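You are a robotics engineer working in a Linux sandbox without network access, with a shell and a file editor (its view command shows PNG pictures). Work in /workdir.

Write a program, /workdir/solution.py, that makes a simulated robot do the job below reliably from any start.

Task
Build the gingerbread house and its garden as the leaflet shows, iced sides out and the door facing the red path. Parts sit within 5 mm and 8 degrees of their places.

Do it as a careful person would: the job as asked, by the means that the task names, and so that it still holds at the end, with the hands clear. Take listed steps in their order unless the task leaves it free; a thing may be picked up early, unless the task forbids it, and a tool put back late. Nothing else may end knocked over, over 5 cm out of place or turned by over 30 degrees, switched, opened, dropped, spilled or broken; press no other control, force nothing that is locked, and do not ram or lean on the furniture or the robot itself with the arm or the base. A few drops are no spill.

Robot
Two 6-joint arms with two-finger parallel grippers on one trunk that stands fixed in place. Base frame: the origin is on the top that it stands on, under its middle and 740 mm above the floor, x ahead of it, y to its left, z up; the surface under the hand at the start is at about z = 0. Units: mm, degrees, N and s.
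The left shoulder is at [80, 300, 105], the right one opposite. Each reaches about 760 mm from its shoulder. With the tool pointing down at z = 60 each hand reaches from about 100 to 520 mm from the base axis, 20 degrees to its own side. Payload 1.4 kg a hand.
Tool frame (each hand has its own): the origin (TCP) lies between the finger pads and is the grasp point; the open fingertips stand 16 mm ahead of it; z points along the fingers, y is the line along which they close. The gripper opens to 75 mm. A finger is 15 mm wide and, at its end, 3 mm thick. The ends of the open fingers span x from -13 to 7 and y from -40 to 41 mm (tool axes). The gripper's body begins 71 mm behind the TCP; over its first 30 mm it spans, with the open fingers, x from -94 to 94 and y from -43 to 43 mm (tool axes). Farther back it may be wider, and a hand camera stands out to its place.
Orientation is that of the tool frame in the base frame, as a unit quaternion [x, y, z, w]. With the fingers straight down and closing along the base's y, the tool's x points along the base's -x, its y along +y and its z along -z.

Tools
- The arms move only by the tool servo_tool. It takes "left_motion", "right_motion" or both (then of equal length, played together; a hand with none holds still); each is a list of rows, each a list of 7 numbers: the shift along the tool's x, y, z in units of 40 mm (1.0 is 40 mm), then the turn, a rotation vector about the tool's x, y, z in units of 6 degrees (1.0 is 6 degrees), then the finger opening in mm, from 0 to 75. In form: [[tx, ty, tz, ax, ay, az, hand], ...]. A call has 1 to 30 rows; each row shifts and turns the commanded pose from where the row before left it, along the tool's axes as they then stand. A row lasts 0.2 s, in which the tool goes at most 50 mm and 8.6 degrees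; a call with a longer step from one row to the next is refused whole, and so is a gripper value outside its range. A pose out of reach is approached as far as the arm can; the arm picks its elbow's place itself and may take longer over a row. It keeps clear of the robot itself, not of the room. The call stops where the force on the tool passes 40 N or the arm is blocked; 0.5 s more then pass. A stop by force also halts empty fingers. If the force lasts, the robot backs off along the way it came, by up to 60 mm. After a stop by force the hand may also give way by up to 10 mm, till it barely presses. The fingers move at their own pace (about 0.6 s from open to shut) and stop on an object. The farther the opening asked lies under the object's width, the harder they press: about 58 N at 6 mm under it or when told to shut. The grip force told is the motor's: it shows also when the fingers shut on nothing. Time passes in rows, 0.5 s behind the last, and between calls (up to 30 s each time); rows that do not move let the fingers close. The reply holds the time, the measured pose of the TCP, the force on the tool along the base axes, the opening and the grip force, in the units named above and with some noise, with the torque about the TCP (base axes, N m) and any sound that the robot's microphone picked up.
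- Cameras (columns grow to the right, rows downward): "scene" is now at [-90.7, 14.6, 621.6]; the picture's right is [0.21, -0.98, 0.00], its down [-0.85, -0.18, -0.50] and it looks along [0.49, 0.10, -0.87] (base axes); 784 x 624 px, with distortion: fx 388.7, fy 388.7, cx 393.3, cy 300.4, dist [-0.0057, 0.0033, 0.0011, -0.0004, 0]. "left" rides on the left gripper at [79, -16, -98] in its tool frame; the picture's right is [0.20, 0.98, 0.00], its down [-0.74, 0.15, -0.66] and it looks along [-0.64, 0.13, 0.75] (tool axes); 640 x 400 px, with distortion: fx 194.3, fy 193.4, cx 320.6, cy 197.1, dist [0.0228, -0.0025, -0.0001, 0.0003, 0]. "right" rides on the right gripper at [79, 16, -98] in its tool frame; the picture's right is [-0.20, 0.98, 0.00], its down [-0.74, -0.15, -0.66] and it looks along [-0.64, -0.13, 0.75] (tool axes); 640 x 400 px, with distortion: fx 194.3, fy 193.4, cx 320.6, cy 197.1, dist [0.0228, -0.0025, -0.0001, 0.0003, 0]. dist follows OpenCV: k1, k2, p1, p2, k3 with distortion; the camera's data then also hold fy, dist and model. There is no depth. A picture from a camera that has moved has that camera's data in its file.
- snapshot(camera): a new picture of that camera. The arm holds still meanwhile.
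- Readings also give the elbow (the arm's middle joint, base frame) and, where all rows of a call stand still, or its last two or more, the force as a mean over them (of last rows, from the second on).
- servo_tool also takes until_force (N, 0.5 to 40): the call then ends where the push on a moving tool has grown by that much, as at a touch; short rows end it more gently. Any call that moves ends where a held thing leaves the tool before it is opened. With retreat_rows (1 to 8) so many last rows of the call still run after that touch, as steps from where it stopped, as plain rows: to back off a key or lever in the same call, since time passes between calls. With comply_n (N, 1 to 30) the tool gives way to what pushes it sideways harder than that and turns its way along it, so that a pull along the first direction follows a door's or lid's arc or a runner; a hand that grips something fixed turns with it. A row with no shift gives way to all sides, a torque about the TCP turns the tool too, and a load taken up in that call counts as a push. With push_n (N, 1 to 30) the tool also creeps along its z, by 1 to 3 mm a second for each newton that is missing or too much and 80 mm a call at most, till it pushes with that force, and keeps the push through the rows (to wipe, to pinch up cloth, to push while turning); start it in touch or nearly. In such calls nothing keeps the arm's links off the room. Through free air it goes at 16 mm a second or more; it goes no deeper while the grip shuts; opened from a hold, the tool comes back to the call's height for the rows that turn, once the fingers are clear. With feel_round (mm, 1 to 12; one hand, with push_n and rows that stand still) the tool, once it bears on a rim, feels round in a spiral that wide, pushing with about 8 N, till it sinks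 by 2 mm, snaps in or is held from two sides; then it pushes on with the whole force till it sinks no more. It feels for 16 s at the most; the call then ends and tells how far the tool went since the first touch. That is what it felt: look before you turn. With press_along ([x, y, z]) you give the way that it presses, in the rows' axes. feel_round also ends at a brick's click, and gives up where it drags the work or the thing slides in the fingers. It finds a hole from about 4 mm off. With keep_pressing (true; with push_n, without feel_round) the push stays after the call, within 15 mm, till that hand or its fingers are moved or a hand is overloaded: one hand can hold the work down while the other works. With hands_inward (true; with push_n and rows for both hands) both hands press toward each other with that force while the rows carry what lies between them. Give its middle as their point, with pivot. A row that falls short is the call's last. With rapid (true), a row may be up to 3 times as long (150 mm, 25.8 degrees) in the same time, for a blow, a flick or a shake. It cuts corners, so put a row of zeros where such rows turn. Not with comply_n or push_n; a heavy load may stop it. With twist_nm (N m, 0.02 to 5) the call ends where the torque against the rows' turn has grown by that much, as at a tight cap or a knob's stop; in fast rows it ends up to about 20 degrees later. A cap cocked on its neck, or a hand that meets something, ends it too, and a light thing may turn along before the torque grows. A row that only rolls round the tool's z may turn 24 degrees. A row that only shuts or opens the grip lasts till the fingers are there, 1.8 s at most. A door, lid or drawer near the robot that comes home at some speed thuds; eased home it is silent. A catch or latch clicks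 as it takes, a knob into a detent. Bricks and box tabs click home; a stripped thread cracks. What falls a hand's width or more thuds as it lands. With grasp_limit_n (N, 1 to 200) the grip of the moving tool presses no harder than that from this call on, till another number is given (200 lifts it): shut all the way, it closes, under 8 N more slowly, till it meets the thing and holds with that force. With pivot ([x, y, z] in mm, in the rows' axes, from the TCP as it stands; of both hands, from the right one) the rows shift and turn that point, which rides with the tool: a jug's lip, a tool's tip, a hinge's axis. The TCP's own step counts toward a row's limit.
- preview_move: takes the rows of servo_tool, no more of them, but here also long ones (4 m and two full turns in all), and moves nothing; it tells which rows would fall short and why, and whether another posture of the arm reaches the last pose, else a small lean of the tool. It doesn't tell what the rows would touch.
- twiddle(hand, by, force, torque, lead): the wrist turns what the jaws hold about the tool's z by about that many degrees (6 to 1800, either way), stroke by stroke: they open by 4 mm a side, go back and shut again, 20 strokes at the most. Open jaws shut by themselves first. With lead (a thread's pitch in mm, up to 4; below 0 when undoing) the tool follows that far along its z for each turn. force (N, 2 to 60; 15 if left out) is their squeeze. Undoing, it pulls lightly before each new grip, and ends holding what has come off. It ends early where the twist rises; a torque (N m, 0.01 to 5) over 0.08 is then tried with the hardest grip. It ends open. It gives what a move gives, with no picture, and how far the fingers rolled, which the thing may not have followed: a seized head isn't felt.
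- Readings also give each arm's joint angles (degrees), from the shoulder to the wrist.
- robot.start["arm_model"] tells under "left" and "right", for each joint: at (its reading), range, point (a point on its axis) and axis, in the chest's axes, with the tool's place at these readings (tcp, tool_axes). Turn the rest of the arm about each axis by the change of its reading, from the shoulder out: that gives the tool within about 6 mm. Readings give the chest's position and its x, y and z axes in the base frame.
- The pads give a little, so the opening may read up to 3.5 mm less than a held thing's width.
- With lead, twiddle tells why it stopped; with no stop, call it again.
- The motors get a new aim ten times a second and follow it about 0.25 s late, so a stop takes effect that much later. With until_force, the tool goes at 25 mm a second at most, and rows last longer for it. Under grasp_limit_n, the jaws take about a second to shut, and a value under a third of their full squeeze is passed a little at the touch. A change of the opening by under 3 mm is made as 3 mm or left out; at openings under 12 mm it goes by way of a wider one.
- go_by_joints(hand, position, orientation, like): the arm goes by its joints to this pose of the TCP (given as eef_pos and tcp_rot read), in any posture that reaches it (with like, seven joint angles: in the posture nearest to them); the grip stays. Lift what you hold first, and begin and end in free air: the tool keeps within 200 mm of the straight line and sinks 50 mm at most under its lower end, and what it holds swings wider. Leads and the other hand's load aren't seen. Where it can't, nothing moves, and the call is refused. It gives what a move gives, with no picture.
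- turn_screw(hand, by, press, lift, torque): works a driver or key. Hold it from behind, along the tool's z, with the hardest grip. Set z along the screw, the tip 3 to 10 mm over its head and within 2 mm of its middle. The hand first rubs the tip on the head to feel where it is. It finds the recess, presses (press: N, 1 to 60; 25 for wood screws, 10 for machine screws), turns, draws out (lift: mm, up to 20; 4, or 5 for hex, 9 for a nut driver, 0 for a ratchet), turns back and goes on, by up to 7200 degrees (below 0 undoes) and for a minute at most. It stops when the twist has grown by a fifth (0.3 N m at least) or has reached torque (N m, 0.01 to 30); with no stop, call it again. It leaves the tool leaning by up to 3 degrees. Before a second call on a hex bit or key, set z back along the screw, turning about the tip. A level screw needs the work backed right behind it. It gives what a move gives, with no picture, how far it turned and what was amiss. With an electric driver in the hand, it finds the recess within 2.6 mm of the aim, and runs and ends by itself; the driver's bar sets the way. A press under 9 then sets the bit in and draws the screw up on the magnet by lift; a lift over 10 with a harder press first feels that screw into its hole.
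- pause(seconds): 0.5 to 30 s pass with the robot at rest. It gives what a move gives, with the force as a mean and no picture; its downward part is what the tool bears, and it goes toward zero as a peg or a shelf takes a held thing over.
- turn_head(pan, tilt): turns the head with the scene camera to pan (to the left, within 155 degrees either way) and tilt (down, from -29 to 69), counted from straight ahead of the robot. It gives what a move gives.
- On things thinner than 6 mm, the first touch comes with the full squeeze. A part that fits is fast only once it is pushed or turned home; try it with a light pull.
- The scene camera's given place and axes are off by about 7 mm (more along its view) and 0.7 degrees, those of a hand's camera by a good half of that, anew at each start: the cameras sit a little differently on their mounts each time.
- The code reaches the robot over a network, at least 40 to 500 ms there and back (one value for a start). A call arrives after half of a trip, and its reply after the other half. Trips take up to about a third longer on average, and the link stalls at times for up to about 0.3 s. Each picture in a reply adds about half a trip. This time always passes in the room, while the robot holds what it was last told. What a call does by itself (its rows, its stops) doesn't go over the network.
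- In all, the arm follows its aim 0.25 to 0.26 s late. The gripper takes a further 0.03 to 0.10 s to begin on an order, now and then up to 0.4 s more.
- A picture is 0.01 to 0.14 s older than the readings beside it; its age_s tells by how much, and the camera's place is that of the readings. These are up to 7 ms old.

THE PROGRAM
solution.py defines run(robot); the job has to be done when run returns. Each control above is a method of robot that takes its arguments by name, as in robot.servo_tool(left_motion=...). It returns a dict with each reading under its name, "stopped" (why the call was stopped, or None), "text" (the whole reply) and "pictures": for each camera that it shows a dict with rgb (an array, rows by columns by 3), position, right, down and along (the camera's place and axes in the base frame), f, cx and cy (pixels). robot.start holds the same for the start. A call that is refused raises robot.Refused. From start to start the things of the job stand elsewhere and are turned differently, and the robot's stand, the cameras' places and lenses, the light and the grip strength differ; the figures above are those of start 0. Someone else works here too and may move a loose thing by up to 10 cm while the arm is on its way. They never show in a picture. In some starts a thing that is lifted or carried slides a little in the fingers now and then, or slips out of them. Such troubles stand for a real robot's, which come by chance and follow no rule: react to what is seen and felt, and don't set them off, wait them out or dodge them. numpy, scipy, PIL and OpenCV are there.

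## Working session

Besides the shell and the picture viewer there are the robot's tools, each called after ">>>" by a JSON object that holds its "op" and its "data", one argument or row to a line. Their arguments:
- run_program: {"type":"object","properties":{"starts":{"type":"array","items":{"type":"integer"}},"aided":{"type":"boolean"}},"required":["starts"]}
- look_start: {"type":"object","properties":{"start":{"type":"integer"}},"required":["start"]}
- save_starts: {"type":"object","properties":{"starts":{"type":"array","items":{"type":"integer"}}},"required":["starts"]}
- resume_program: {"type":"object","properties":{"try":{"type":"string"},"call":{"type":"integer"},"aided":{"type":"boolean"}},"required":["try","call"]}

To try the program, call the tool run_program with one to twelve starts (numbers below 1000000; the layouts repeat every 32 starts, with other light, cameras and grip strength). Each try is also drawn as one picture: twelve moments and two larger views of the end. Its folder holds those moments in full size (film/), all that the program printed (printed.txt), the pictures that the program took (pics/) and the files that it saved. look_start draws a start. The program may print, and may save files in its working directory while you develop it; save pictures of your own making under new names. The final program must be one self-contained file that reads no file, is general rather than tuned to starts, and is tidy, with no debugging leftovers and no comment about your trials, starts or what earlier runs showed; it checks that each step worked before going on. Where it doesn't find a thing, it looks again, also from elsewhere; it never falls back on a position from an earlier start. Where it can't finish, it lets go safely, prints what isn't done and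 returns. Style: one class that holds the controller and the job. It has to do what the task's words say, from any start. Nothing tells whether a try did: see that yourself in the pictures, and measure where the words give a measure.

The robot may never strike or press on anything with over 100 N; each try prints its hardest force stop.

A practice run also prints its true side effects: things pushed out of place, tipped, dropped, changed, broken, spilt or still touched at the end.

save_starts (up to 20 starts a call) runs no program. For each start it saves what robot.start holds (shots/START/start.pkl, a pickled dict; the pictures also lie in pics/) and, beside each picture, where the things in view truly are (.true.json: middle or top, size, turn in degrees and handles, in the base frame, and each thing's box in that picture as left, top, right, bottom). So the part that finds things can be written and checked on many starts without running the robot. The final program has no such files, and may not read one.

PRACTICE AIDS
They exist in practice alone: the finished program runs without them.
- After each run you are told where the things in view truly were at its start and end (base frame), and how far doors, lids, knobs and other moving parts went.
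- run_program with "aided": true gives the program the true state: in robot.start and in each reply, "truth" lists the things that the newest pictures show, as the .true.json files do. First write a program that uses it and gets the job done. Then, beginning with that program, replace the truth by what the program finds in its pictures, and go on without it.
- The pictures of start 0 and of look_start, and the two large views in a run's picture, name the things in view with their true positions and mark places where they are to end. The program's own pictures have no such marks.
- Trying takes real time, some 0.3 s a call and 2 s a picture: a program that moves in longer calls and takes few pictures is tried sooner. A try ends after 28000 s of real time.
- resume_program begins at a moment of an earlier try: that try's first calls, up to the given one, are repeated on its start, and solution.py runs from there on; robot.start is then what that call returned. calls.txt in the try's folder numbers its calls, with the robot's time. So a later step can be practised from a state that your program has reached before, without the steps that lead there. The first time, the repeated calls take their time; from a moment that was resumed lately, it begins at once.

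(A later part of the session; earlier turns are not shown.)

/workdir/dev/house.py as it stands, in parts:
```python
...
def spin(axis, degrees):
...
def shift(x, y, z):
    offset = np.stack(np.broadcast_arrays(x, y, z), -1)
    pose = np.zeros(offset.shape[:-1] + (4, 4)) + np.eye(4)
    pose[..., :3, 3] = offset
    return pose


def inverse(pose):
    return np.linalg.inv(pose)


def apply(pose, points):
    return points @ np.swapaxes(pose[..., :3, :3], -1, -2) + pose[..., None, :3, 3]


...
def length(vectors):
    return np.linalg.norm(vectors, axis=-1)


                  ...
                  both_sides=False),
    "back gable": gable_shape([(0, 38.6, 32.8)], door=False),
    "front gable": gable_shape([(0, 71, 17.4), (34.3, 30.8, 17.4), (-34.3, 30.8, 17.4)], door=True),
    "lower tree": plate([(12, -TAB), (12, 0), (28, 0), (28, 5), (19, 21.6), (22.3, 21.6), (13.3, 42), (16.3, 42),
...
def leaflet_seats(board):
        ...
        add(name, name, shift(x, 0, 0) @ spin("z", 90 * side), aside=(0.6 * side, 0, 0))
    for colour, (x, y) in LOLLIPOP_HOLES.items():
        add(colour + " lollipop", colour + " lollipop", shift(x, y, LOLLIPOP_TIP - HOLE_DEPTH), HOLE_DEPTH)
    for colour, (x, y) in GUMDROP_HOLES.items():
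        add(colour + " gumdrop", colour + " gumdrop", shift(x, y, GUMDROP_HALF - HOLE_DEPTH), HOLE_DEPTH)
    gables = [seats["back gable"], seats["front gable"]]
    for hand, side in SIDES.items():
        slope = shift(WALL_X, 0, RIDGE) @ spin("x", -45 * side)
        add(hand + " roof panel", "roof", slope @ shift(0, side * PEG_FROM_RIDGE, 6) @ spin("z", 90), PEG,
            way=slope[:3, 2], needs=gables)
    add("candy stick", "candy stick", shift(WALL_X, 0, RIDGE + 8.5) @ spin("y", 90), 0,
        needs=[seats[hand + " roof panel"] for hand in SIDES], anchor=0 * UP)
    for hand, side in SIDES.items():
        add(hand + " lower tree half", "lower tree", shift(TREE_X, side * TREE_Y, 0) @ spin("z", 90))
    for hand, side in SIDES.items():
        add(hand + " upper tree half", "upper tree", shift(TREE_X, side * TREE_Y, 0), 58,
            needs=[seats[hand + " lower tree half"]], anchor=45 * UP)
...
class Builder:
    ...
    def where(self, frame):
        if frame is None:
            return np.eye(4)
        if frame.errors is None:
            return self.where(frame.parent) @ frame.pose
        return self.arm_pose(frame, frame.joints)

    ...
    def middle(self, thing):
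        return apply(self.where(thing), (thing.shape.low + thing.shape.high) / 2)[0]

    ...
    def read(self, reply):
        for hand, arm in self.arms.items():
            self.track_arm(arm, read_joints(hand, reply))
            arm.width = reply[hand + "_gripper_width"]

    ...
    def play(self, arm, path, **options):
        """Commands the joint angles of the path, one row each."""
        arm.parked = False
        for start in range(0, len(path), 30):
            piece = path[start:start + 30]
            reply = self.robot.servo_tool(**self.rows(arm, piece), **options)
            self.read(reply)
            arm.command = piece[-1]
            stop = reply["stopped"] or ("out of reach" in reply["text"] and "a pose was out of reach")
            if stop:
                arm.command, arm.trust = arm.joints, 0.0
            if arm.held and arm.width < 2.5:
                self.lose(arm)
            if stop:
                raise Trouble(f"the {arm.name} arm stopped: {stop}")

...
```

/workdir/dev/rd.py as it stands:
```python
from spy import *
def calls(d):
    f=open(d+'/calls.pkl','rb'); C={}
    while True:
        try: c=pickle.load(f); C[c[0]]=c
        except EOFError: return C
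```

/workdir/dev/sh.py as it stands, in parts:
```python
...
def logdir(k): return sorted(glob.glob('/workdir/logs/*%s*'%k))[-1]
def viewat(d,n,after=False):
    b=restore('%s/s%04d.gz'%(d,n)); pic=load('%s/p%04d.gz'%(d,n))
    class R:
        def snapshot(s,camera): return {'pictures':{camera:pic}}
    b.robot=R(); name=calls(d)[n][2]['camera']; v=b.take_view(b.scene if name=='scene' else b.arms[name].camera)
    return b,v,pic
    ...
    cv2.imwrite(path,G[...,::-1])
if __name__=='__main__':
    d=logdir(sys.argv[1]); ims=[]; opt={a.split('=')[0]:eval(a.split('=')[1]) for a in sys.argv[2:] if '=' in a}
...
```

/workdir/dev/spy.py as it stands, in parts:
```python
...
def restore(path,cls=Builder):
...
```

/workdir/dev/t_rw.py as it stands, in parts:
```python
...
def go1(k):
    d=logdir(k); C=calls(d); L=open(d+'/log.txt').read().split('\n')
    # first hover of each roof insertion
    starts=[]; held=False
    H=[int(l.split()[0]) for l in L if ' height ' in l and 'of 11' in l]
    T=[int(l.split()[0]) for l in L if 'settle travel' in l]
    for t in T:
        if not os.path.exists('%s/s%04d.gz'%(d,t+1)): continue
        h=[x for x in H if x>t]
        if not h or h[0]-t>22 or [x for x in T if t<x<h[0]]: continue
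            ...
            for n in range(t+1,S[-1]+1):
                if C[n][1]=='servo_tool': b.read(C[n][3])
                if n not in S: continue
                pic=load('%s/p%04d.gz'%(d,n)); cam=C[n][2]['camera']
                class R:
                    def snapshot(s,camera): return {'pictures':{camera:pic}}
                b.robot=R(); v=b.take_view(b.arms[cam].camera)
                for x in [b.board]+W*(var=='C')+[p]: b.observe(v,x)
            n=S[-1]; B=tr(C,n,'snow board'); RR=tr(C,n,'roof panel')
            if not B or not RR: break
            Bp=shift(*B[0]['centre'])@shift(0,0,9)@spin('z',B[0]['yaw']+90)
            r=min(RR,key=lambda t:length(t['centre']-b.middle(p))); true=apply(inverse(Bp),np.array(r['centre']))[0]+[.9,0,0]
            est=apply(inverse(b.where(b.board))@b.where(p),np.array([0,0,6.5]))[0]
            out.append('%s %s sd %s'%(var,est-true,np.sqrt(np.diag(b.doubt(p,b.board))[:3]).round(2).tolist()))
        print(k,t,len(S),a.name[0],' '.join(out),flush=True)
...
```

```bash
cd /workdir/dev; cat > roofpress.py <<'E'
from sh import *
import re
def tr(C,n,name): return [t for t in C[n][3].get('truth') or [] if t['name']==name]
def check(k,lo=0,hi=9999):
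    d=logdir(k); C=calls(d); L=open(d+'/log.txt').read().split('\n'); out=[]; last=None
    for l in L:
        if ' height ' not in l: continue
        n=int(l.split()[0])
        if not lo<=n<=hi or 'of 0' in l or n==last: continue
        last=n; pre=C[n][1]!='snapshot' or C[n+1][1]=='servo_tool' and len(list(C[n+1][2].values())[0])==5
        m=max(i for i in range(n+1) if os.path.exists('%s/s%04d.gz'%(d,i)))
        b=restore('%s/s%04d.gz'%(d,m)); A=[a for a in b.arms.values() if a.held and 'roof' in a.held.name]
        if not A: continue
        a=A[0]; p=a.held; g=lambda nm: next((tr(C,j,nm) for j in ((n,n-1) if C[n-1][1]=='snapshot' else (n,)) if tr(C,j,nm)),[]); B=g('snow board'); T=g('roof panel')
        if not T or not B: out.append('%d ?'%n); continue
        Bp=shift(*B[0]['centre'])@shift(0,0,9)@spin('z',B[0]['yaw']+90)
        R=min(T,key=lambda t:length(t['centre']-b.middle(p))); true=apply(inverse(Bp),np.array(R['centre']))[0]+[.9,0,0]
        s=np.sign(true[1]); ax=spin('x',-45*s)[:3,:3]
        f=lambda x:((x-[WALL_X,0,RIDGE])@ax-[0,s*47,12.5])*[1,s,1]
        e=np.array(re.findall(r'\[(.*?)\]',l)[1].split(),float)
        G=[(n_,t) for n_ in ('back gable','front gable') for t in g(n_)]
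        out.append(('\n%d %s%s j%.0f '%(n,a.name[0],'LR'[int(s<0)],abs((inverse(b.where(b.board))@b.where(a))[0,1])) if pre else ' -> ')+'T%s t%d E[%.1f %.1f %.1f]'%(f(true),R['tilt'],-e[1],e[0],e[2])+('' if pre else ' r%s '%e[3:].round(0)+' '.join('%s%d/%.1f'%(n_[0],t['tilt'],apply(inverse(Bp),np.array(t['centre']))[0,0]+.9-GABLE_X[n_[0]=="f"]+(2 if n_[0]=="f" else -.5)) for n_,t in G)))
    print(re.sub(r'\[ ','[',re.sub(' +',' ',''.join(out))).replace('. ',' ').replace('.]',']'))
if __name__=='__main__':
    for k in sys.argv[1:]: print(k,end=''); check(*[k.split(':')[0]]+[int(x) for x in k.split(':')[1:]])
E
python roofpress.py 9523:926:1580 9508:620:1200 2>&1 | cut -c1-200
```

```text
9523:926:1580
962 lL j1 T[-0.8 -5.2 15.1] t45 E[-0.4 -5.7 15.7] -> T[1.1 -0.3 8.7] t46 E[2.2 -0.0 9.2] r[1 1 -0] b0/-1.5 f0/-0.2
979 lL j1 T[-0.9 -6.7 15.1] t45 E[-1.4 -6.5 15.6] -> T[1.2 0.4 10.8] t47 E[2.5 0.3 10.8] r[0 2 -0] b0/-1.5 f0/-0.2
992 lL j1 T[-0.8 -5.9 15.8] t45 E[0.6 -6.4 16.4] -> T[2.2 1.1 10.1] t48 E[2.8 0.5 10.2] r[1 2 -1] b0/-1.5 f0/-0.2
1008 lL j1 T[-1.9 -5.9 14.4] t45 E[-1.2 -6.6 15.0] -> T[-0.8 1.1 8.8] t45 E[0.7 1.0 8.9] r[-2 -0 0] b0/-1.5 f2/0.8
1026 lL j1 T[-0.8 -5.2 15.1] t45 E[0.6 -5.4 15.0] -> T[1.2 0.4 9.4] t47 E[2.3 -0.2 10.0] r[2 2 -0] b0/-0.5 f0/-0.1
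1043 lL j1 T[0.1 -6 14.4] t45 E[0.5 -5.3 15.6] -> T[1.2 1.1 10.1] t45 E[2.4 0.3 10.7] r[0 0 -0] b0/-0.5 f0/-0.2
1056 lL j1 T[-1.8 -5.2 16.6] t45 E[-0.8 -5.6 16.8] -> T[1.2 1.1 10.1] t48 E[1.9 1.4 11.1] r[1 2 0] b0/-0.5 f0/-0.1
1073 lL j1 T[2.2 -5.3 15 ] t45 E[2.4 -5.0 16.2] -> T[2.2 1.8 9.4] t46 E[2.7 1.0 10.1] r[1 1 -1] b0/-0.5 f1/-1.2
1091 lL j1 T[-3.9 -6.6 15.2] t45 E[-2.5 -6.8 16.2] -> T[-0.8 1.8 9.5] t46 E[0.1 0.8 10.6] r[-2 1 1] b0/-0.5 f1/0.8
1104 lL j1 T[0.2 -5.3 15.1] t45 E[1.4 -5.6 16.3] -> T[3.2 1 10.1] t44 E[3.6 0.7 11.3] r[1 -0 -1] b0/-0.5 f0/-1.1
1121 lL j1 T[-2.8 -5.2 15.2] t45 E[-2.4 -5.3 16.1] -> T[-0.8 1.1 8.8] t44 E[0.3 1.0 10.2] r[-2 -0 1] b0/-0.5 f1/0.8
1186 lL j1 T[-1.9 -5.2 13.7] t45 E[-0.7 -4.9 14.1] -> T[3.2 0.3 10.8] t45 E[4.1 0.9 10.6] r[0 0 -0] b0/-0.5 f0/-0.2
1196 lL j1 T[-0.8 -5.2 15.1] t45 E[0.0 -5.4 15.8] -> T[2.1 -1.1 9.4] t45 E[2.7 -0.5 9.7] r[0 1 0] b0/-0.5 f0/-0.2
1209 lL j1 T[0.2 -6.7 16.5] t45 E[0.8 -6.4 17.0] -> T[3.1 -1.1 9.4] t46 E[4.2 -1.1 9.3] r[0 1 -0] b0/-0.5 f0/-0.2
1226 lL j1 T[-0.8 -5.2 15.1] t44 E[-1.4 -5.3 15.0] -> T[0.2 -0.3 10.1] t45 E[1.2 0.1 10.7] r[-1 1 -0] b0/-0.5 f0/-0.2
1245 lL j1 T[0.1 -6 14.4] t45 E[-0.4 -6.3 15.8] -> T[0.1 -0.3 8.7] t46 E[1.5 -0.2 10.1] r[0 0 -0] b1/-1.5 f0/-0.2
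1261 lL j1 T[-0.8 -4.5 14.4] t45 E[0.0 -5.3 15.4] -> T[1.2 0.4 9.4] t46 E[2.3 0.3 10.3] r[-0 1 -0] b0/-0.5 f0/-0.2
1278 lL j1 T[1.1 -6.7 15.1] t45 E[0.8 -6.3 16.8] -> T[1.2 0.4 9.4] t45 E[2.2 0.4 10.2] r[0 0 -0] b0/-0.5 f0/-0.2
1294 lL j1 T[2.1 -6 14.3] t45 E[2.8 -6.2 15.8] -> T[2.2 0.3 9.4] t46 E[3.0 0.4 10.6] r[0 0 -0] b0/-0.5 f0/-1.2
1313 lL j1 T[-3.8 -5.2 15.2] t45 E[-4.3 -5.2 15.9] -> T[0.2 0.4 10.9] t45 E[0.7 0.4 11.7] r[-0 0 -0] b0/-0.5 f0/-0.2
1326 lL j1 T[1.1 -6 14.4] t45 E[1.6 -5.9 15.6] -> T[3.2 0.3 9.4] t45 E[4.1 0.3 10.5] r[0 1 -0] b0/-0.5 f0/-0.2
1342 lL j1 T[-2.8 -5.2 15.2] t45 E[-1.9 -5.4 16.1] -> T[-0.8 0.4 10.9] t45 E[0.2 0.8 11.8] r[-0 0 -0] b0/-0.5 f0/-1.2
1407 lL j1 T[-2.8 -5.2 15.2] t45 E[-1.4 -5.6 16.6] -> T[-1.9 -1 6.7] t44 E[-0.1 -1.3 7.5] r[-2 -1 -1] b0/-0.5 f2/0.8
1424 lL j1 T[-2.9 -7.3 14.5] t45 E[-1.3 -6.4 17.0] -> T[-0.9 -1.7 7.3] t44 E[0.5 -2.2 8.2] r[-2 -2 -0] b0/-0.5 f2/0.8
1441 lL j1 T[-0.9 -3.8 12.3] t45 E[0.7 -3.7 15.4] -> T[1.1 -2.5 8 ] t45 E[2.1 -3.2 9.5] r[1 -1 1] b1/-1.5 f0/-1.2
1458 lL j1 T[-5.9 -7.2 13.1] t46 E[-3.5 -6.7 16.5] -> T[-1.9 -3.1 10.2] t45 E[-0.2 -4.0 11.4] r[-1 -0 2] b0/-0.5 f0/-1.2
1476 lL j1 T[-1.9 -7.3 15.9] t45 E[-0.8 -8.5 16.7] -> T[-0.9 -3.1 8.8] t47 E[0.6 -4.9 10.2] r[1 2 1] b2/-2.5 f1/-1.2
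1486 lL j1 T[-1.9 -5.9 14.4] t46 E[0.1 -6.9 16.0] -> T[0.1 -3.8 9.4] t45 E[1.1 -4.8 11.4] r[-1 -0 1] b0/-0.5 f1/-0.2
1502 lL j1 T[-1.9 -6.6 13.7] t45 E[-0.6 -8.0 15.9] -> T[-2 -3.1 7.4] t48 E[-0.2 -4.8 9.6] r[1 3 0] b2/-2.5 f2/-2.2
1519 lL j1 T[-0.9 -6.6 12.3] t45 E[0.9 -6.7 14.7] -> T[1.1 -2.5 8 ] t47 E[2.4 -4.3 10.2] r[1 2 1] b0/-1.5 f1/-1.2
1537 lL j1 T[-4.9 -5.8 14.5] t45 E[-3.3 -7.3 15.9] -> T[-1.9 -1 6.7] t45 E[0.2 -2.2 7.5] r[-3 -1 -0] b0/-0.5 f2/0.8
1554 lL j1 T[0.1 -7.4 14.4] t45 E[1.3 -7.0 16.2] -> T[0.1 -2.4 8 ] t46 E[1.9 -4.0 9.2] r[2 1 1] b1/-1.5 f0/-0.2
1571 lL j1 T[-3.9 -6.6 15.2] t45 E[-1.9 -6.8 17.6] -> T[-1.9 0.4 6.7] t45 E[0.5 -1.5 7.7] r[-2 -1 -0] b0/-0.5 f2/0.8
9508:620:1200
654 lL j1 T[0.4 -3.9 13.7] t45 E[-0.3 -6.4 16.1] -> T[0.4 0.4 6.6] t43 E[0.3 -1.9 9.3] r[2 -3 2] b1/-1.5 f1/-0.1
670 lL j1 T[0.4 -6 14.4] t45 E[-0.1 -8.3 16.0] -> T[0.4 -1.7 8.7] t44 E[0.5 -3.9 10.4] r[0 -1 1] b0/-0.5 f0/0.9
680 lL j1 T[1.4 -4.6 14.4] t45 E[0.5 -6.7 16.0] -> T[1.4 -1.7 8.7] t44 E[1.5 -3.8 10.4] r[0 -1 1] b0/-0.5 f1/0.9
697 lL j1 T[-2.6 -4.6 13 ] t45 E[-3.1 -5.4 15.4] -> T[0.4 -1.7 5.9] t45 E[0.7 -3.6 8.4] r[-3 0 -0] b1/0.5 f3/1.9
715 lL j1 T[0.4 -5.3 15.1] t45 E[-0.7 -6.8 16.1] -> T[5.4 -1.7 10.1] t45 E[4.3 -2.8 11.2] r[-0 -0 0] b3/2.5 f0/-0.1
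728 lL j1 T[1.4 -6.7 15.1] t45 E[0.5 -7.8 16.6] -> T[2.4 -3.2 7.3] t44 E[1.6 -4.1 8.5] r[1 -1 1] b0/-0.5 f1/-1.1
741 lL j1 T[0.4 -5.3 15.1] t45 E[-1.0 -6.7 16.3] -> T[3.4 -0.3 8.7] t44 E[2.3 -1.5 9.8] r[-0 -0 1] b0/-0.5 f0/-1.1
754 lL j1 T[3.4 -5.3 15.1] t44 E[2.5 -6.7 15.7] -> T[5.4 -1.7 8.7] t44 E[4.2 -2.8 9.3] r[0 -0 1] b1/0.5 f0/-1.1
773 lL j1 T[-1.6 -6 15.8] t45 E[-4.0 -5.7 15.6] -> T[2.4 -1 9.4] t44 E[1.1 -1.9 9.7] r[0 -0 1] b0/-0.5 f0/-1.1
789 lL j1 T[2.4 -5.3 16.5] t45 E[1.4 -5.9 16.7] -> T[4.4 -1 9.4] t45 E[2.8 -1.5 9.4] r[0 -0 1] b0/-0.5 f0/-1.1
805 lL j1 T[-0.6 -7.4 15.8] t45 E[-2.4 -8.4 15.8] -> T[2.4 -1.7 8.7] t44 E[0.7 -2.2 8.9] r[0 -1 2] b0/-0.5 f0/-1.1
854 lL j1 T[0.4 -3.9 13.7] t45 E[-0.9 -5.3 14.6] -> T[2.4 0.4 8 ] t43 E[1.2 -1.4 9.2] r[1 -2 1] b0/-0.5 f0/-1.1
871 lL j1 T[2.4 -6 15.8] t45 E[0.8 -6.0 17.3] -> T[1.4 -1.7 7.3] t43 E[0.0 -3.0 9.1] r[1 -2 1] b0/-0.5 f1/-2.1
881 lL j1 T[1.4 -4.6 14.4] t45 E[0.7 -6.4 15.8] -> T[3.4 -1.7 8.7] t44 E[2.7 -3.1 9.6] r[0 -1 1] b0/-0.5 f1/-1.1
894 lL j1 T[-0.6 -5.3 13.7] t45 E[-1.6 -7.0 15.4] -> T[3.4 -1.7 8.7] t44 E[2.1 -3.6 10.2] r[0 -1 1] b0/-0.5 f0/-1.1
913 lL j1 T[0.4 -6 13 ] t45 E[-0.6 -6.0 15.5] -> T[3.4 -1.7 8.7] t44 E[2.4 -2.7 10.6] r[0 -0 1] b0/-0.5 f0/-1.1
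929 lL j1 T[0.4 -5.3 13.7] t45 E[-0.2 -7.1 15.4] -> T[3.4 -2.5 8 ] t43 E[2.4 -4.0 10.2] r[0 -1 2] b0/-0.5 f1/-0.1
945 lL j1 T[0.4 -6 13 ] t45 E[-0.8 -7.7 15.0] -> T[2.4 -1.7 8.7] t44 E[1.4 -2.8 10.3] r[0 -0 2] b0/-0.5 f0/-0.1
962 lL j1 T[2.4 -6 14.4] t45 E[0.8 -6.5 15.5] -> T[6.4 -1 9.4] t44 E[5.9 -2.0 10.8] r[0 -0 1] b1/1.5 f1/-0.1
980 lL j1 T[-0.6 -5.3 15.1] t45 E[-2.5 -6.3 15.0] -> T[2.4 -3.2 8.7] t44 E[1.3 -3.6 9.6] r[0 -0 1] b0/-0.5 f0/-0.1
997 lL j1 T[3.4 -6.7 15.1] t44 E[1.4 -6.3 15.7] -> T[6.4 -3.9 8 ] t43 E[5.1 -3.8 8.4] r[1 -1 1] b1/0.5 f0/-0.1
1014 lL j1 T[0.4 -6.7 15.1] t45 E[-2.2 -6.7 15.3] -> T[1.4 -1.7 10.1] t44 E[0.3 -2.7 10.2] r[0 -0 1] b0/-0.5 f0/-0.1
1081 lL j1 T[2.4 -6 17.2] t45 E[0.8 -5.9 17.3] -> T[2.4 -1 6.6] t42 E[1.5 -2.4 8.0] r[3 -3 2] b0/-0.5 f1/-1.1
1091 lL j1 T[1.4 -5.3 15.1] t45 E[0.0 -6.2 15.7] -> T[1.4 -3.2 8.7] t43 E[0.4 -3.4 9.7] r[0 -2 0] b0/-0.5 f0/-1.1
1104 lL j1 T[1.4 -6.7 15.1] t45 E[0.9 -7.5 15.9] -> T[3.4 -1.7 8.7] t43 E[2.6 -3.0 9.7] r[1 -2 1] b0/-0.5 f0/-1.1
1117 lL j1 T[-0.6 -6 14.4] t45 E[-2.0 -7.1 15.4] -> T[1.4 -1.7 10.1] t43 E[0.4 -2.5 10.2] r[-0 -1 1] b0/-0.5 f1/-1.1
1129 lL j1 T[0.4 -5.3 15.1] t45 E[-0.1 -6.0 15.6] -> T[4.4 -1.7 8.7] t44 E[3.4 -4.4 10.1] r[1 -1 1] b0/-0.5 f1/-1.1
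1142 lL j1 T[1.4 -6 14.4] t45 E[0.4 -7.3 15.2] -> T[2.4 -3.2 10.1] t43 E[1.4 -5.6 11.8] r[1 -2 1] b0/-0.5 f0/-1.1
1159 lL j1 T[-0.6 -5.3 16.5] t45 E[-1.2 -6.1 17.4] -> T[3.4 -1.7 8.7] t43 E[2.9 -3.9 10.5] r[1 -1 2] b0/-0.5 f1/-0.1
1172 lL j1 T[1.4 -6 14.4] t45 E[1.5 -6.5 15.7] -> T[4.4 -3.2 8.7] t43 E[3.7 -4.2 9.8] r[1 -1 1] b0/-0.5 f1/-0.1
1187 lL j1 T[-2.6 -6.7 15.1] t45 E[-2.4 -6.8 16.2] -> T[-1.6 -0.3 3.1] t45 E[-1.7 -1.0 4.0] r[-1 1 0] b2/-2.5 f0/-0.1 -> T[1.4 -1 -0.5] t45 E[1.3 -1.7 0.5] r[0 0 0] b0/-0.5 f3/1.9
```

```bash
cd /workdir/dev; python roofpress.py 9486 9527 9448 9472 9456 9508:1200:1500 9492 2>&1 | sed -E 's/E\[[^]]*\]//g; s/ t4[0-9]//g' | cut -c1-150
```

```text
9486
908 lL j1 T[-0.8 -4.5 15.8]  -> T[1.1 0.4 5.2]  r[-1 -1 -0] b1/-0.5 f2/1.9 -> T[-0.1 0.4 -0.5]  r[1 0 0] b1/-1.5 f2/0.9
957 rR j0 T[-1.3 -3.2 15.8]  -> T[-2.1 -0.4 4.4]  r[0 0 0] b1/-1.5 f0/-0.1 -> T[-2 -1.8 0.2]  r[0 -0 0] b1/-1.4 f0/-0.1
9527
622 lL j0 T[-1.6 -4.6 14.4]  -> T[-0.6 1.1 1.6]  r[-0 0 -0] b0/-1.5 f0/-0.1 -> T[-1.6 0.4 -0.5]  r[-0 0 -0] b0/-1.5 f0/-0.1
667 rR j1 T[0.4 -6.7 13.7]  -> T[1.4 -1 8 ]  r[2 -1 -0] b0/-1.5 f0/-0.1
683 rR j1 T[0.4 -7.4 15.8]  -> T[2.4 -0.3 8.7]  r[1 -2 0] b0/-1.5 f0/-0.1
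696 rR j1 T[1.4 -7.4 15.8]  -> T[2.4 -0.3 8.7]  r[1 -1 0] b0/-1.5 f0/-0.1
713 rR j1 T[-0.6 -6.7 15.1]  -> T[0.4 -1 9.4]  r[0 -2 0] b0/-1.5 f0/-0.1
732 rR j1 T[1.4 -7.4 15.8]  -> T[1.4 -1 9.4]  r[0 -1 0] b0/-1.5 f0/-0.1
748 rR j1 T[0.4 -6.7 15.1]  -> T[2.4 0.4 9.4]  r[1 -2 0] b0/-1.5 f0/-0.1
765 rR j1 T[-0.6 -7.4 14.4]  -> T[1.4 -1 9.4]  r[0 -2 0] b0/-1.5 f0/-0.1
781 rR j1 T[2.4 -6.7 15.1]  -> T[4.4 -1 9.4]  r[1 -2 0] b0/-0.5 f0/-0.1
800 rR j1 T[-1.6 -7.4 14.4]  -> T[0.4 -0.3 10.1]  r[-0 -1 0] b0/-1.5 f0/-0.1
817 rR j1 T[3.4 -7.4 15.8]  -> T[4.4 -0.3 8.7]  r[0 -1 0] b0/-1.5 f0/-0.1
834 rR j1 T[-1.6 -6.7 15.1]  -> T[0.4 1.1 10.1]  r[-0 -1 -0] b0/-0.5 f0/-0.1
903 rR j1 T[0.4 -7.4 14.4]  -> T[1.4 -1 6.6]  r[4 -4 2] b0/-1.5 f0/-0.1
916 rR j1 T[-0.6 -6.7 15.1]  -> T[1.4 -0.3 7.3] t50  r[3 -5 3] b0/-1.5 f0/-0.1
929 rR j1 T[1.4 -6.7 15.1]  -> T[2.4 -0.3 8.7] t50  r[2 -5 3] b0/-1.5 f0/-0.1
946 rR j1 T[-1.6 -6 15.8]  -> T[-0.6 -0.3 8.7]  r[-2 0 1] b0/-0.5 f1/0.9
965 rR j1 T[0.4 -7.4 15.8]  -> T[0.4 -1.7 5.9]  r[1 -1 1] b1/-1.5 f2/0.9 -> T[0.4 -2.5 -0.5]  r[0 -0 0] b1/-1.5 f2/0.9
9448
933 lL j1 T[-0.3 -3.9 16.5]  -> T[-0.1 1.1 4.5]  r[-0 0 -1] b1/-1.4 f2/0.9 -> T[0 0.4 -0.5]  r[-0 0 -0] b1/-1.4 f2/0.9
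983 rR j1 T[-2.8 -4.5 15.9]  -> T[0.1 1.1 5.9]  r[0 0 -1] b0/-0.4 f1/0.9 -> T[-0.1 -0.3 0.3]  r[0 -0 -1] b0/-0.4 f1/0.9
9472
1317 lL j0 T[-1.6 -3.9 15.1]  -> T[-1.6 0.4 2.3]  r[-1 -0 -0] b0/-1.5 f0/-0.1 -> T[0.4 -0.3 0.2]  r[-0 0 0] b0/-0.5 f0/-0.1
1365 rR j1 T[-1.6 -6.7 13.7]  -> T[2.4 -4.6 10.1]  r[0 0 -0] b1/0.5 f0/0.9
1381 rR j1 T[-1.6 -6.7 15.1]  -> T[3.4 -4.6 10.1]  r[-0 0 -1] b2/1.5 f1/0.9
1397 rR j1 T[1.4 -8.1 15.1]  -> T[2.4 -4.6 10.1]  r[-1 0 -0] b1/0.5 f1/-0.1
1407 rR j1 T[-1.6 -7.4 14.4]  -> T[0.4 -6.7 10.8]  r[-1 0 -0] b1/0.5 f0/-0.1
1422 rR j1 T[-0.6 -8.1 15.1]  -> T[2.4 -4.6 10.1]  r[-1 0 -1] b2/0.5 f0/0.9
1439 rR j1 T[-0.6 -8.1 13.7]  -> T[2.4 -5.3 10.8]  r[-1 0 -1] b2/1.5 f0/0.9
1452 rR j1 T[-1.6 -7.4 15.8]  -> T[-0.6 -3.2 7.3]  r[-2 -1 0] b3/2.5 f2/1.9
1465 rR j1 T[1.4 -8.8 15.8]  -> T[3.4 -3.9 8 ]  r[2 1 -2] b0/-0.5 f0/-0.1
1480 rR j1 T[-2.6 -7.4 14.4]  -> T[-0.6 -1.7 7.3]  r[-2 -1 1] b1/0.5 f2/1.9
1493 rR j1 T[0.4 -6 14.4]  -> T[3.4 -2.5 8 ]  r[2 0 -1] b0/-0.5 f0/-0.1
1506 rR j1 T[-1.6 -7.4 14.4]  -> T[-0.6 -3.2 7.3]  r[-2 -1 0] b1/0.5 f2/1.9
1566 rR j1 T[-1.6 -6 15.8]  -> T[-0.6 -0.3 7.3]  r[-3 -3 -1] b0/-0.5 f2/1.9
1579 rR j1 T[-2.6 -6.7 16.5]  -> T[-1.6 -0.3 7.3] t50  r[-3 -5 -3] b0/-0.5 f2/1.9
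1589 rR j1 T[-1.6 -7.4 15.8]  -> T[-1.6 -0.3 7.3]  r[-3 -3 -2] b0/-0.5 f2/0.9
1599 rR j1 T[-3.6 -6.7 16.5]  -> T[-2.6 2.5 7.3] t51  r[-3 -6 -5] b0/-0.5 f1/0.9
1611 rR j1 T[-1.6 -6 15.8]  -> T[-2.6 1.1 8.7]  r[-2 -3 -3] b0/-1.5 f1/0.9
1672 rR j1 T[-1.6 -6 15.8]  -> T[-0.6 -0.3 4.5]  r[-2 -2 -1] b0/-1.5 f1/0.9 -> T[-2.6 -1 -0.5]  r[1 -0 -1] b2/-2.5 f0/-0.1
9456
1911 lL j1 T[-2 -6.4 15.4]  -> T[-1.8 -0.7 2.7]  r[-2 -0 -2] b1/-1.3 f0/-1.1 -> T[-1.6 -1.4 -0.9]  r[0 0 -0] b1/-1.3 f0/-1.1
1963 rR j1 T[-0.9 -4.8 15.5]  -> T[1 -4.2 11.9]  r[1 0 0] b0/-0.4 f0/-0.2
1976 rR j1 T[-1.9 -5.5 16.3]  -> T[1 -1.4 9.1]  r[-2 -0 0] b1/0.6 f2/1.8
1992 rR j1 T[0.1 -5.6 16.2]  -> T[1 -1.4 9.1]  r[-1 -0 -0] b2/1.6 f2/1.8
9508:1200:1500
1240 rR j1 T[2.4 -7.4 15.8]  -> T[1.4 -1.7 8.7]  r[2 -1 -0] b0/-0.5 f0/0.9
1256 rR j1 T[-0.6 -8.1 15.1]  -> T[2.4 -4.6 10.1]  r[-0 0 -0] b0/-0.5 f0/0.9
1266 rR j1 T[0.4 -7.4 15.8]  -> T[1.4 -3.2 10.1]  r[0 -1 -0] b0/-0.5 f0/0.9
1283 rR j1 T[-0.6 -8.1 15.1]  -> T[0.4 -2.5 8 ]  r[-2 1 0] b1/0.5 f2/1.9
1295 rR j1 T[-0.6 -7.4 17.2]  -> T[1.4 -1.7 8.7]  r[-1 1 0] b1/0.5 f3/1.9
1308 rR j1 T[0.4 -5.3 15.1]  -> T[1.4 -1.7 8.7]  r[-1 1 1] b1/0.5 f3/1.9
1324 rR j1 T[-1.6 -5.3 15.1]  -> T[1.4 -1 9.4]  r[-1 1 0] b3/2.5 f3/1.9
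1337 rR j1 T[0.4 -6 17.2]  -> T[1.4 -2.5 8 ]  r[-1 1 -0] b3/2.5 f3/1.9
1349 rR j1 T[-3.6 -6.7 15.1]  -> T[0.4 -2.5 9.4]  r[-1 1 0] b4/3.5 f2/1.9
1359 rR j1 T[0.4 -6 15.8]  -> T[2.4 -2.5 10.8]  r[-0 1 -0] b4/3.5 f3/1.9
1376 rR j1 T[-3.6 -6 17.2]  -> T[1.4 -1.7 8.7]  r[-2 1 0] b4/3.5 f3/1.9
1449 rR j0 T[-1.6 -4.6 14.4]  -> T[-0.6 -1.7 7.3]  r[-2 0 0] b3/2.5 f1/0.9
1466 rR j0 T[-1.6 -5.3 15.1]  -> T[-2.6 0.4 3.8]  r[-0 -0 0] b1/-0.5 f1/-1.1 -> T[-0.6 -1.7 0.2]  r[0 -0 0] b0/-0.5 f0/-0.1
9492
1912 lL j1 T[-0.6 -4.6 14.4]  -> T[1.4 1.1 8.7]  r[2 2 -0] b1/-1.5 f0/0.9
1929 lL j1 T[-0.6 -4.6 15.8]  -> T[1.4 1.1 8.7]  r[0 2 -0] b0/-0.5 f0/-0.1
1946 lL j1 T[1.4 -6.7 16.5]  -> T[3.4 0.4 9.4]  r[0 2 0] b0/-0.5 f0/-0.1
1963 lL j1 T[-0.6 -4.6 15.8]  -> T[0.4 1.1 10.1]  r[-0 2 -0] b1/-1.5 f0/-0.1
1978 lL j1 T[-0.6 -4.6 15.8]  -> T[1.4 1.1 10.1]  r[0 -0 -0] b0/-0.5 f0/-0.1
1995 lL j1 T[1.4 -5.3 16.5]  -> T[2.4 2.5 10.1]  r[0 0 -0] b0/-0.5 f0/-0.1
```

```bash
cd /workdir/src; cat 6_find.py
```

```text
    # ------------------------------------------------------------ finding things

    def scan(self, view, thing, guesses, covariance, least):
        """Tries the thing at each guessed pose, and takes the best fit if it has that much evidence."""
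        before, best = (thing.parent, thing.pose, self.covariance.copy()), None
        for guess in guesses:
            self.reset(thing, None, guess, covariance)
            result = self.fit(view, thing)
            if result and result.quality > SEEN_WELL and result.evidence > (best.evidence if best else least):
                best, best.guess = result, guess
        thing.parent, thing.pose, self.covariance = before
        if best:
            self.reset(thing, None, best.guess, covariance)
            self.accept(view, thing, best)
            thing.found = True
        return best is not None

    def locate(self, view, top, guesses, covariance):
        """Looks for the board or a tray with the parts that stand on it, unless it shows where it was."""
        bare, load = top.shape, [part for part in self.parts if part.parent is top]
        top.shape = group([(bare, np.eye(4))] + [(part.shape, part.pose) for part in load])
        for part in load:
            part.found = False
        still = top.found and self.fit(view, top, top.slack)
        if not top.found or still and still.quality < 0.45 and len(still.edges) > 100:
            self.scan(view, top, guesses, covariance, 45 if top is self.board else 30)
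        top.shape = bare
        for part in load:
            part.found = top.found

    def patches(self, view, part):
        """Places on the table, board or trays where the picture shows a patch of the part's tint and size."""
        camera, kind_ = self.where(view.camera), part.kind
        middles, areas = blobs(view, kind_.tint)
        middles, areas = middles[areas > 8], areas[areas > 8]
        if not len(areas):
            return []
        eye, rays = camera[:3, 3], sight_lines(view, middles) @ camera[:3, :3].T
        height = apply(kind_.rests[0], kind_.mark)[0, 2]
        depths = (height + BOARD_TOP - eye[2]) / np.minimum(rays[:, 2], -1e-3)
        ground = self.ground(eye + depths[:, None] * rays)
        depths = (height + ground - eye[2]) / np.minimum(rays[:, 2], -1e-3)
        spots = eye + depths[:, None] * rays
        misfit = np.abs(np.log(areas * (depths / view.focal[0]) ** 2 / length(rays) / kind_.patch))
        free = self.clearance(np.c_[spots, np.zeros(len(spots))][:, None], self.obstacles(part)) > 1
        good = (misfit < 1.1) & free & (spots[:, 0] > -30) & (spots[:, 0] < 740) & (np.abs(spots[:, 1]) < 900)
        good &= ~self.obstruction(view, part)(spots - height * UP + 3 * UP)
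        return [np.r_[spots[k, :2], ground[k]] for k in np.argsort(misfit) if good[k]][:4]

    def spot(self, view, part, nearby=False):
        """Looks for a part that lies loose anywhere in the picture, or only near where it is thought to be."""
        spots = [p for p in self.patches(view, part) if not nearby or length(p - self.middle(part)) < 60]
        guesses = [shift(*p) @ turn @ rest for p in spots for rest in part.kind.rests for turn in SPINS[::2]]
        if nearby or part.ghost:  # It may still stand in its slot, leaning.
            guesses += list(self.where(part) @ spin("x", [0, 0, 0, 18, -18]))
        seen = self.scan(view, part, guesses, spread(5, 9), least=3)
        if seen:
            part.station, part.slack, part.looks, part.ghost = None, ASTRAY, 0, False
        return seen

    def viewpoints(self, arm, target, distances, count, elevation=40):
        """Joint readings, clear of everything, at which the hand's camera has the target ahead of the fingers."""
        def draw(low, high):
            return self.random.uniform(low, high, count)
        pan = np.degrees(np.arctan2(target[1] - 300 * arm.side, target[0] - 60))
        turns = spin("z", pan + draw(-25, 25)) @ spin("y", draw(-50, 0)) @ spin("x", draw(-30, 30)) @ spin("z", draw(-100, 100))
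        cameras = turns @ POINT_DOWN @ arm.camera.pose
        sights = unit(np.c_[draw(-0.4, 0.4), draw(-0.65, -0.2), np.ones(count)]) * draw(*distances)[:, None]
        cameras[:, :3, 3] = target - np.einsum("nij,nj->ni", cameras[:, :3, :3], sights)
        cameras = cameras[unit(cameras[:, :3, 3] - target)[:, 2] > np.sin(elevation * DEGREE)]
        joints = solve_joints(arm.side, cameras @ inverse(arm.camera.pose)) - self.joint_error(arm, arm.joints)
        joints = joints[joint_room(joints) > 8][:250]
        joints = joints[tool_pose(arm.side, joints)[:, 2, 3] > 75]
        return joints[self.arm_clearance(arm, joints) > 32] if len(joints) else joints

    def gain(self, arm, joints, thing):
        """How much a picture from these joint readings would tell about the thing."""
        now, arm.joints = arm.joints, joints
        view = Record(camera=arm.camera, **HAND_LENS)
        pose = inverse(self.where(arm.camera)) @ self.where(thing)
        edges, doubt = self.edges_in_sight(view, thing)(pose), self.doubt(thing, arm.camera)
        arm.joints = now
        _, normals, _, slopes = linearise(view, pose, edges)
        slopes = np.einsum("ni,nij->nj", normals, slopes) * min(1, 60 / (len(edges) + 1)) ** 0.5
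        return np.linalg.slogdet(np.eye(6) + 3 * slopes.T @ slopes @ doubt)[1] + 2 * np.log(len(edges) + 1)

    def face(self, arm, thing, nearest=130.0, elevation=35):
        """Moves the hand to where its camera learns most about the thing. False if it cannot get there."""
        if thing is not self.other(arm).held:
            self.make_room(arm)
        for widen in (1, 1.5, 2):
            choices = self.viewpoints(arm, self.middle(thing), np.array([1, 1.65]) * nearest * widen, 2000, elevation)[:24]
            if len(choices):
                merits = [self.gain(arm, q, thing) - np.abs(q - arm.joints).max() / 60 for q in choices]
                if self.reaches(arm, choices[np.argmax(merits)]):
                    return True
        return False

    def reaches(self, arm, viewpoint):
        try:
            self.travel(arm, viewpoint)
        except Hemmed:
            return False
        return True

    def other(self, arm):
        return self.arms["right" if arm.side > 0 else "left"]

    def nearer_arm(self, point):
        return self.arms["left" if point[1] > 0 else "right"]

    def rest_on_ground(self, part):
        """Takes in that a loose part touches the table, the board or a tray."""
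        pose, points = self.where(part), part.shape.edges["point"]
        world = apply(pose, points)
        grounds = self.ground(world + [[(7, 7, 0)], [(7, -7, 0)], [(-7, 7, 0)], [(-7, -7, 0)]])
        for heights, sign in ((world[:, 2] - grounds.min(0), -1), (world[:, 2] - grounds.max(0), 1)):
            lowest = np.argmin(heights)
            if -0.3 < sign * heights[lowest] < 8:
                slopes = np.r_[pose[2, :3], np.cross(points[lowest], pose[2, :3])]
                return self.constrain(part, None, slopes[None], heights[[lowest]], 0.5)

    def tell_ends(self, view, part, lead):
        """Turns a gumdrop end over end in the filter if the pictures speak for it; returns by how much they do."""
        fits = []
        for _ in range(2):
            fits.append(self.fit(view, part, ASTRAY / 9))
            self.attach(part, part.parent, END_OVER_END)
        lead += fits[0].evidence - fits[1].evidence if all(fits) else 0
        if lead < 0:
            self.attach(part, part.parent, END_OVER_END)
        return abs(lead)

    def inspect(self, part):
        """Learns a loose part's pose from close by, or finds that it is not there."""
        arm, misses = self.nearer_arm(self.middle(part)), 0
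        lead = 0 if "gumdrop" in part.name else np.inf
        for _ in range(6):
            if not self.face(arm, part, max(110, length(part.shape.high - part.shape.low) * 0.8)):
                break
            view = self.take_view(arm.camera)
            if part.looks and self.observe(view, part) or self.spot(view, part, nearby=True):
                part.looks += 1
                lead = lead if lead > 12 else self.tell_ends(view, part, lead)
            elif misses:
                part.found = False
                raise Trouble(f"the {part.name} is not where it was seen")
            else:
                misses = 1
            if part.looks >= 3 and lead > 5:
                break
        self.rest_on_ground(part)

    def search_views(self, near):
        """Pictures from the head, and then from both hands over the table, beginning near a point."""
        for arm in self.arms.values():
            self.park(arm)
        for y in sorted((-450, 0, 450), key=lambda y: abs(y - near[1])):
            yield self.overview(y)
        board = self.where(self.board)[1, 3] if self.board.found else 0
        targets = [np.array([x, board + y, 0]) for x in (150, 370, 590) for y in range(-560, 561, 224)]
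        for target in sorted(targets, key=lambda p: length(p - near)) if self.surroundings else ():
            arm = self.nearer_arm(target)
            self.make_room(arm)
            choices = self.viewpoints(arm, target, (230, 400), 3000)
            if len(choices):
                eyes = (tool_pose(arm.side, choices) @ arm.camera.pose)[:, :3, 3]
                if self.reaches(arm, choices[np.argmax(unit(eyes - target)[:, 2])]):
                    yield self.take_view(arm.camera)

    def search(self, parts):
        """Looks around till these parts are found."""
        for view in self.search_views(self.middle(parts[0])):
            if view.camera.white is not None and all([part.found or self.spot(view, part) for part in parts]):
                return
        raise Trouble("cannot find the " + ", ".join(part.name for part in parts if not part.found))

    def overview(self, y):
        """A picture from the head, turned to that side of the table."""
        if y != self.gaze:
            pan, tilt = np.degrees([np.arctan2(y, 420), np.arctan2(620, np.hypot(420, y))])
            self.read(self.robot.turn_head(pan=float(pan), tilt=float(tilt)))
            self.gaze = y
        return self.take_view(self.scene)

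    def loose_parts(self):
        return [part for part in self.parts if part.parent is None]

    def find_board_and_trays(self):
        for view in self.search_views(np.zeros(3)):
            guesses = [shift(335, y, BOARD_TOP) @ spin("z", yaw) for y in range(-360, 361, 60) for yaw in (-9, 9)]
            self.locate(view, self.board, guesses, spread((28, 25, 0.3), (0.1, 0.1, 6)))
            for name, side in (("tray", -1), ("rack", 1)) if self.board.found else ():
                guesses = [shift(x, self.where(self.board)[1, 3] + side * y, TRAY_TOP)
                           for x in (295, 330, 365) for y in range(250, 401, 30)]
                self.locate(view, self.trays[name], guesses, spread((15, 12, 0.3), (0.1, 0.1, 5)))
            if all(top.found for top in self.tops):
                return
        raise Trouble("cannot find the board and both trays")

    def review(self):
        """Checks from the head that nothing has been moved, and looks for what has."""
        view = self.overview(round(self.where(self.board)[1, 3] / 150) * 150)
        for top in self.tops:
            guesses = [shift(x, y, 0) @ self.where(top) @ spin("z", yaw)
                       for x in range(-90, 91, 45) for y in range(-90, 91, 45) for yaw in (-14, 0, 14)]
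            self.locate(view, top, guesses, spread((18, 18, 0.3), (0.1, 0.1, 6)))
        for part in self.loose_parts():
            part.found = part.found and not self.has_gone(view, part)
        for part in self.loose_parts():
            part.found or self.spot(view, part)

    def has_gone(self, view, part):
        """Whether a loose part's place is in plain sight, with no patch of its tint there."""
        centre = apply(self.where(part), part.kind.mark)
        around = centre + 14 * np.array([(1, 0, 0), (-1, 0, 0), (0, 1, 0), (0, -1, 0), (0, 0, 0)]) + 3 * UP
        local = apply(inverse(self.where(view.camera)), around)
        if self.obstruction(view, part)(around).any() or not in_picture(view, local).all():
            return False
        pixels = np.argwhere(tinted(view, part.kind.tint))[:, ::-1]
        return (length(pixels - project(view, local[-1])) < 17 * view.focal[0] / local[-1, 2]).sum() < 6

    def survey(self):
        """Finds everything, and learns the errors of arms and cameras from close views of the board and trays."""
        for arm in self.arms.values():
            self.glide(arm, shift(-15, 0, 45) @ self.where(arm) @ spin("y", -15))
        self.find_board_and_trays()
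        self.surroundings = [(SHAPES[form], self.where(self.trays["tray"]) @ pose) for form, pose in SURROUNDINGS.items()]
        for view in itertools.islice(self.search_views(np.zeros(3)), 3):
            for part in self.loose_parts():
                part.found or self.spot(view, part)
        for arm, name in zip(self.arms.values(), ("rack", "tray")):
            stock = [part for part in self.parts if part.parent is self.trays[name]]
            for thing in [self.board] * 4 + [stock[0], stock[3], stock[-1 if name == "rack" else 6]]:
                if self.face(arm, thing, 170):
                    self.look(arm.camera, *([thing] if thing is self.board else stock))
```

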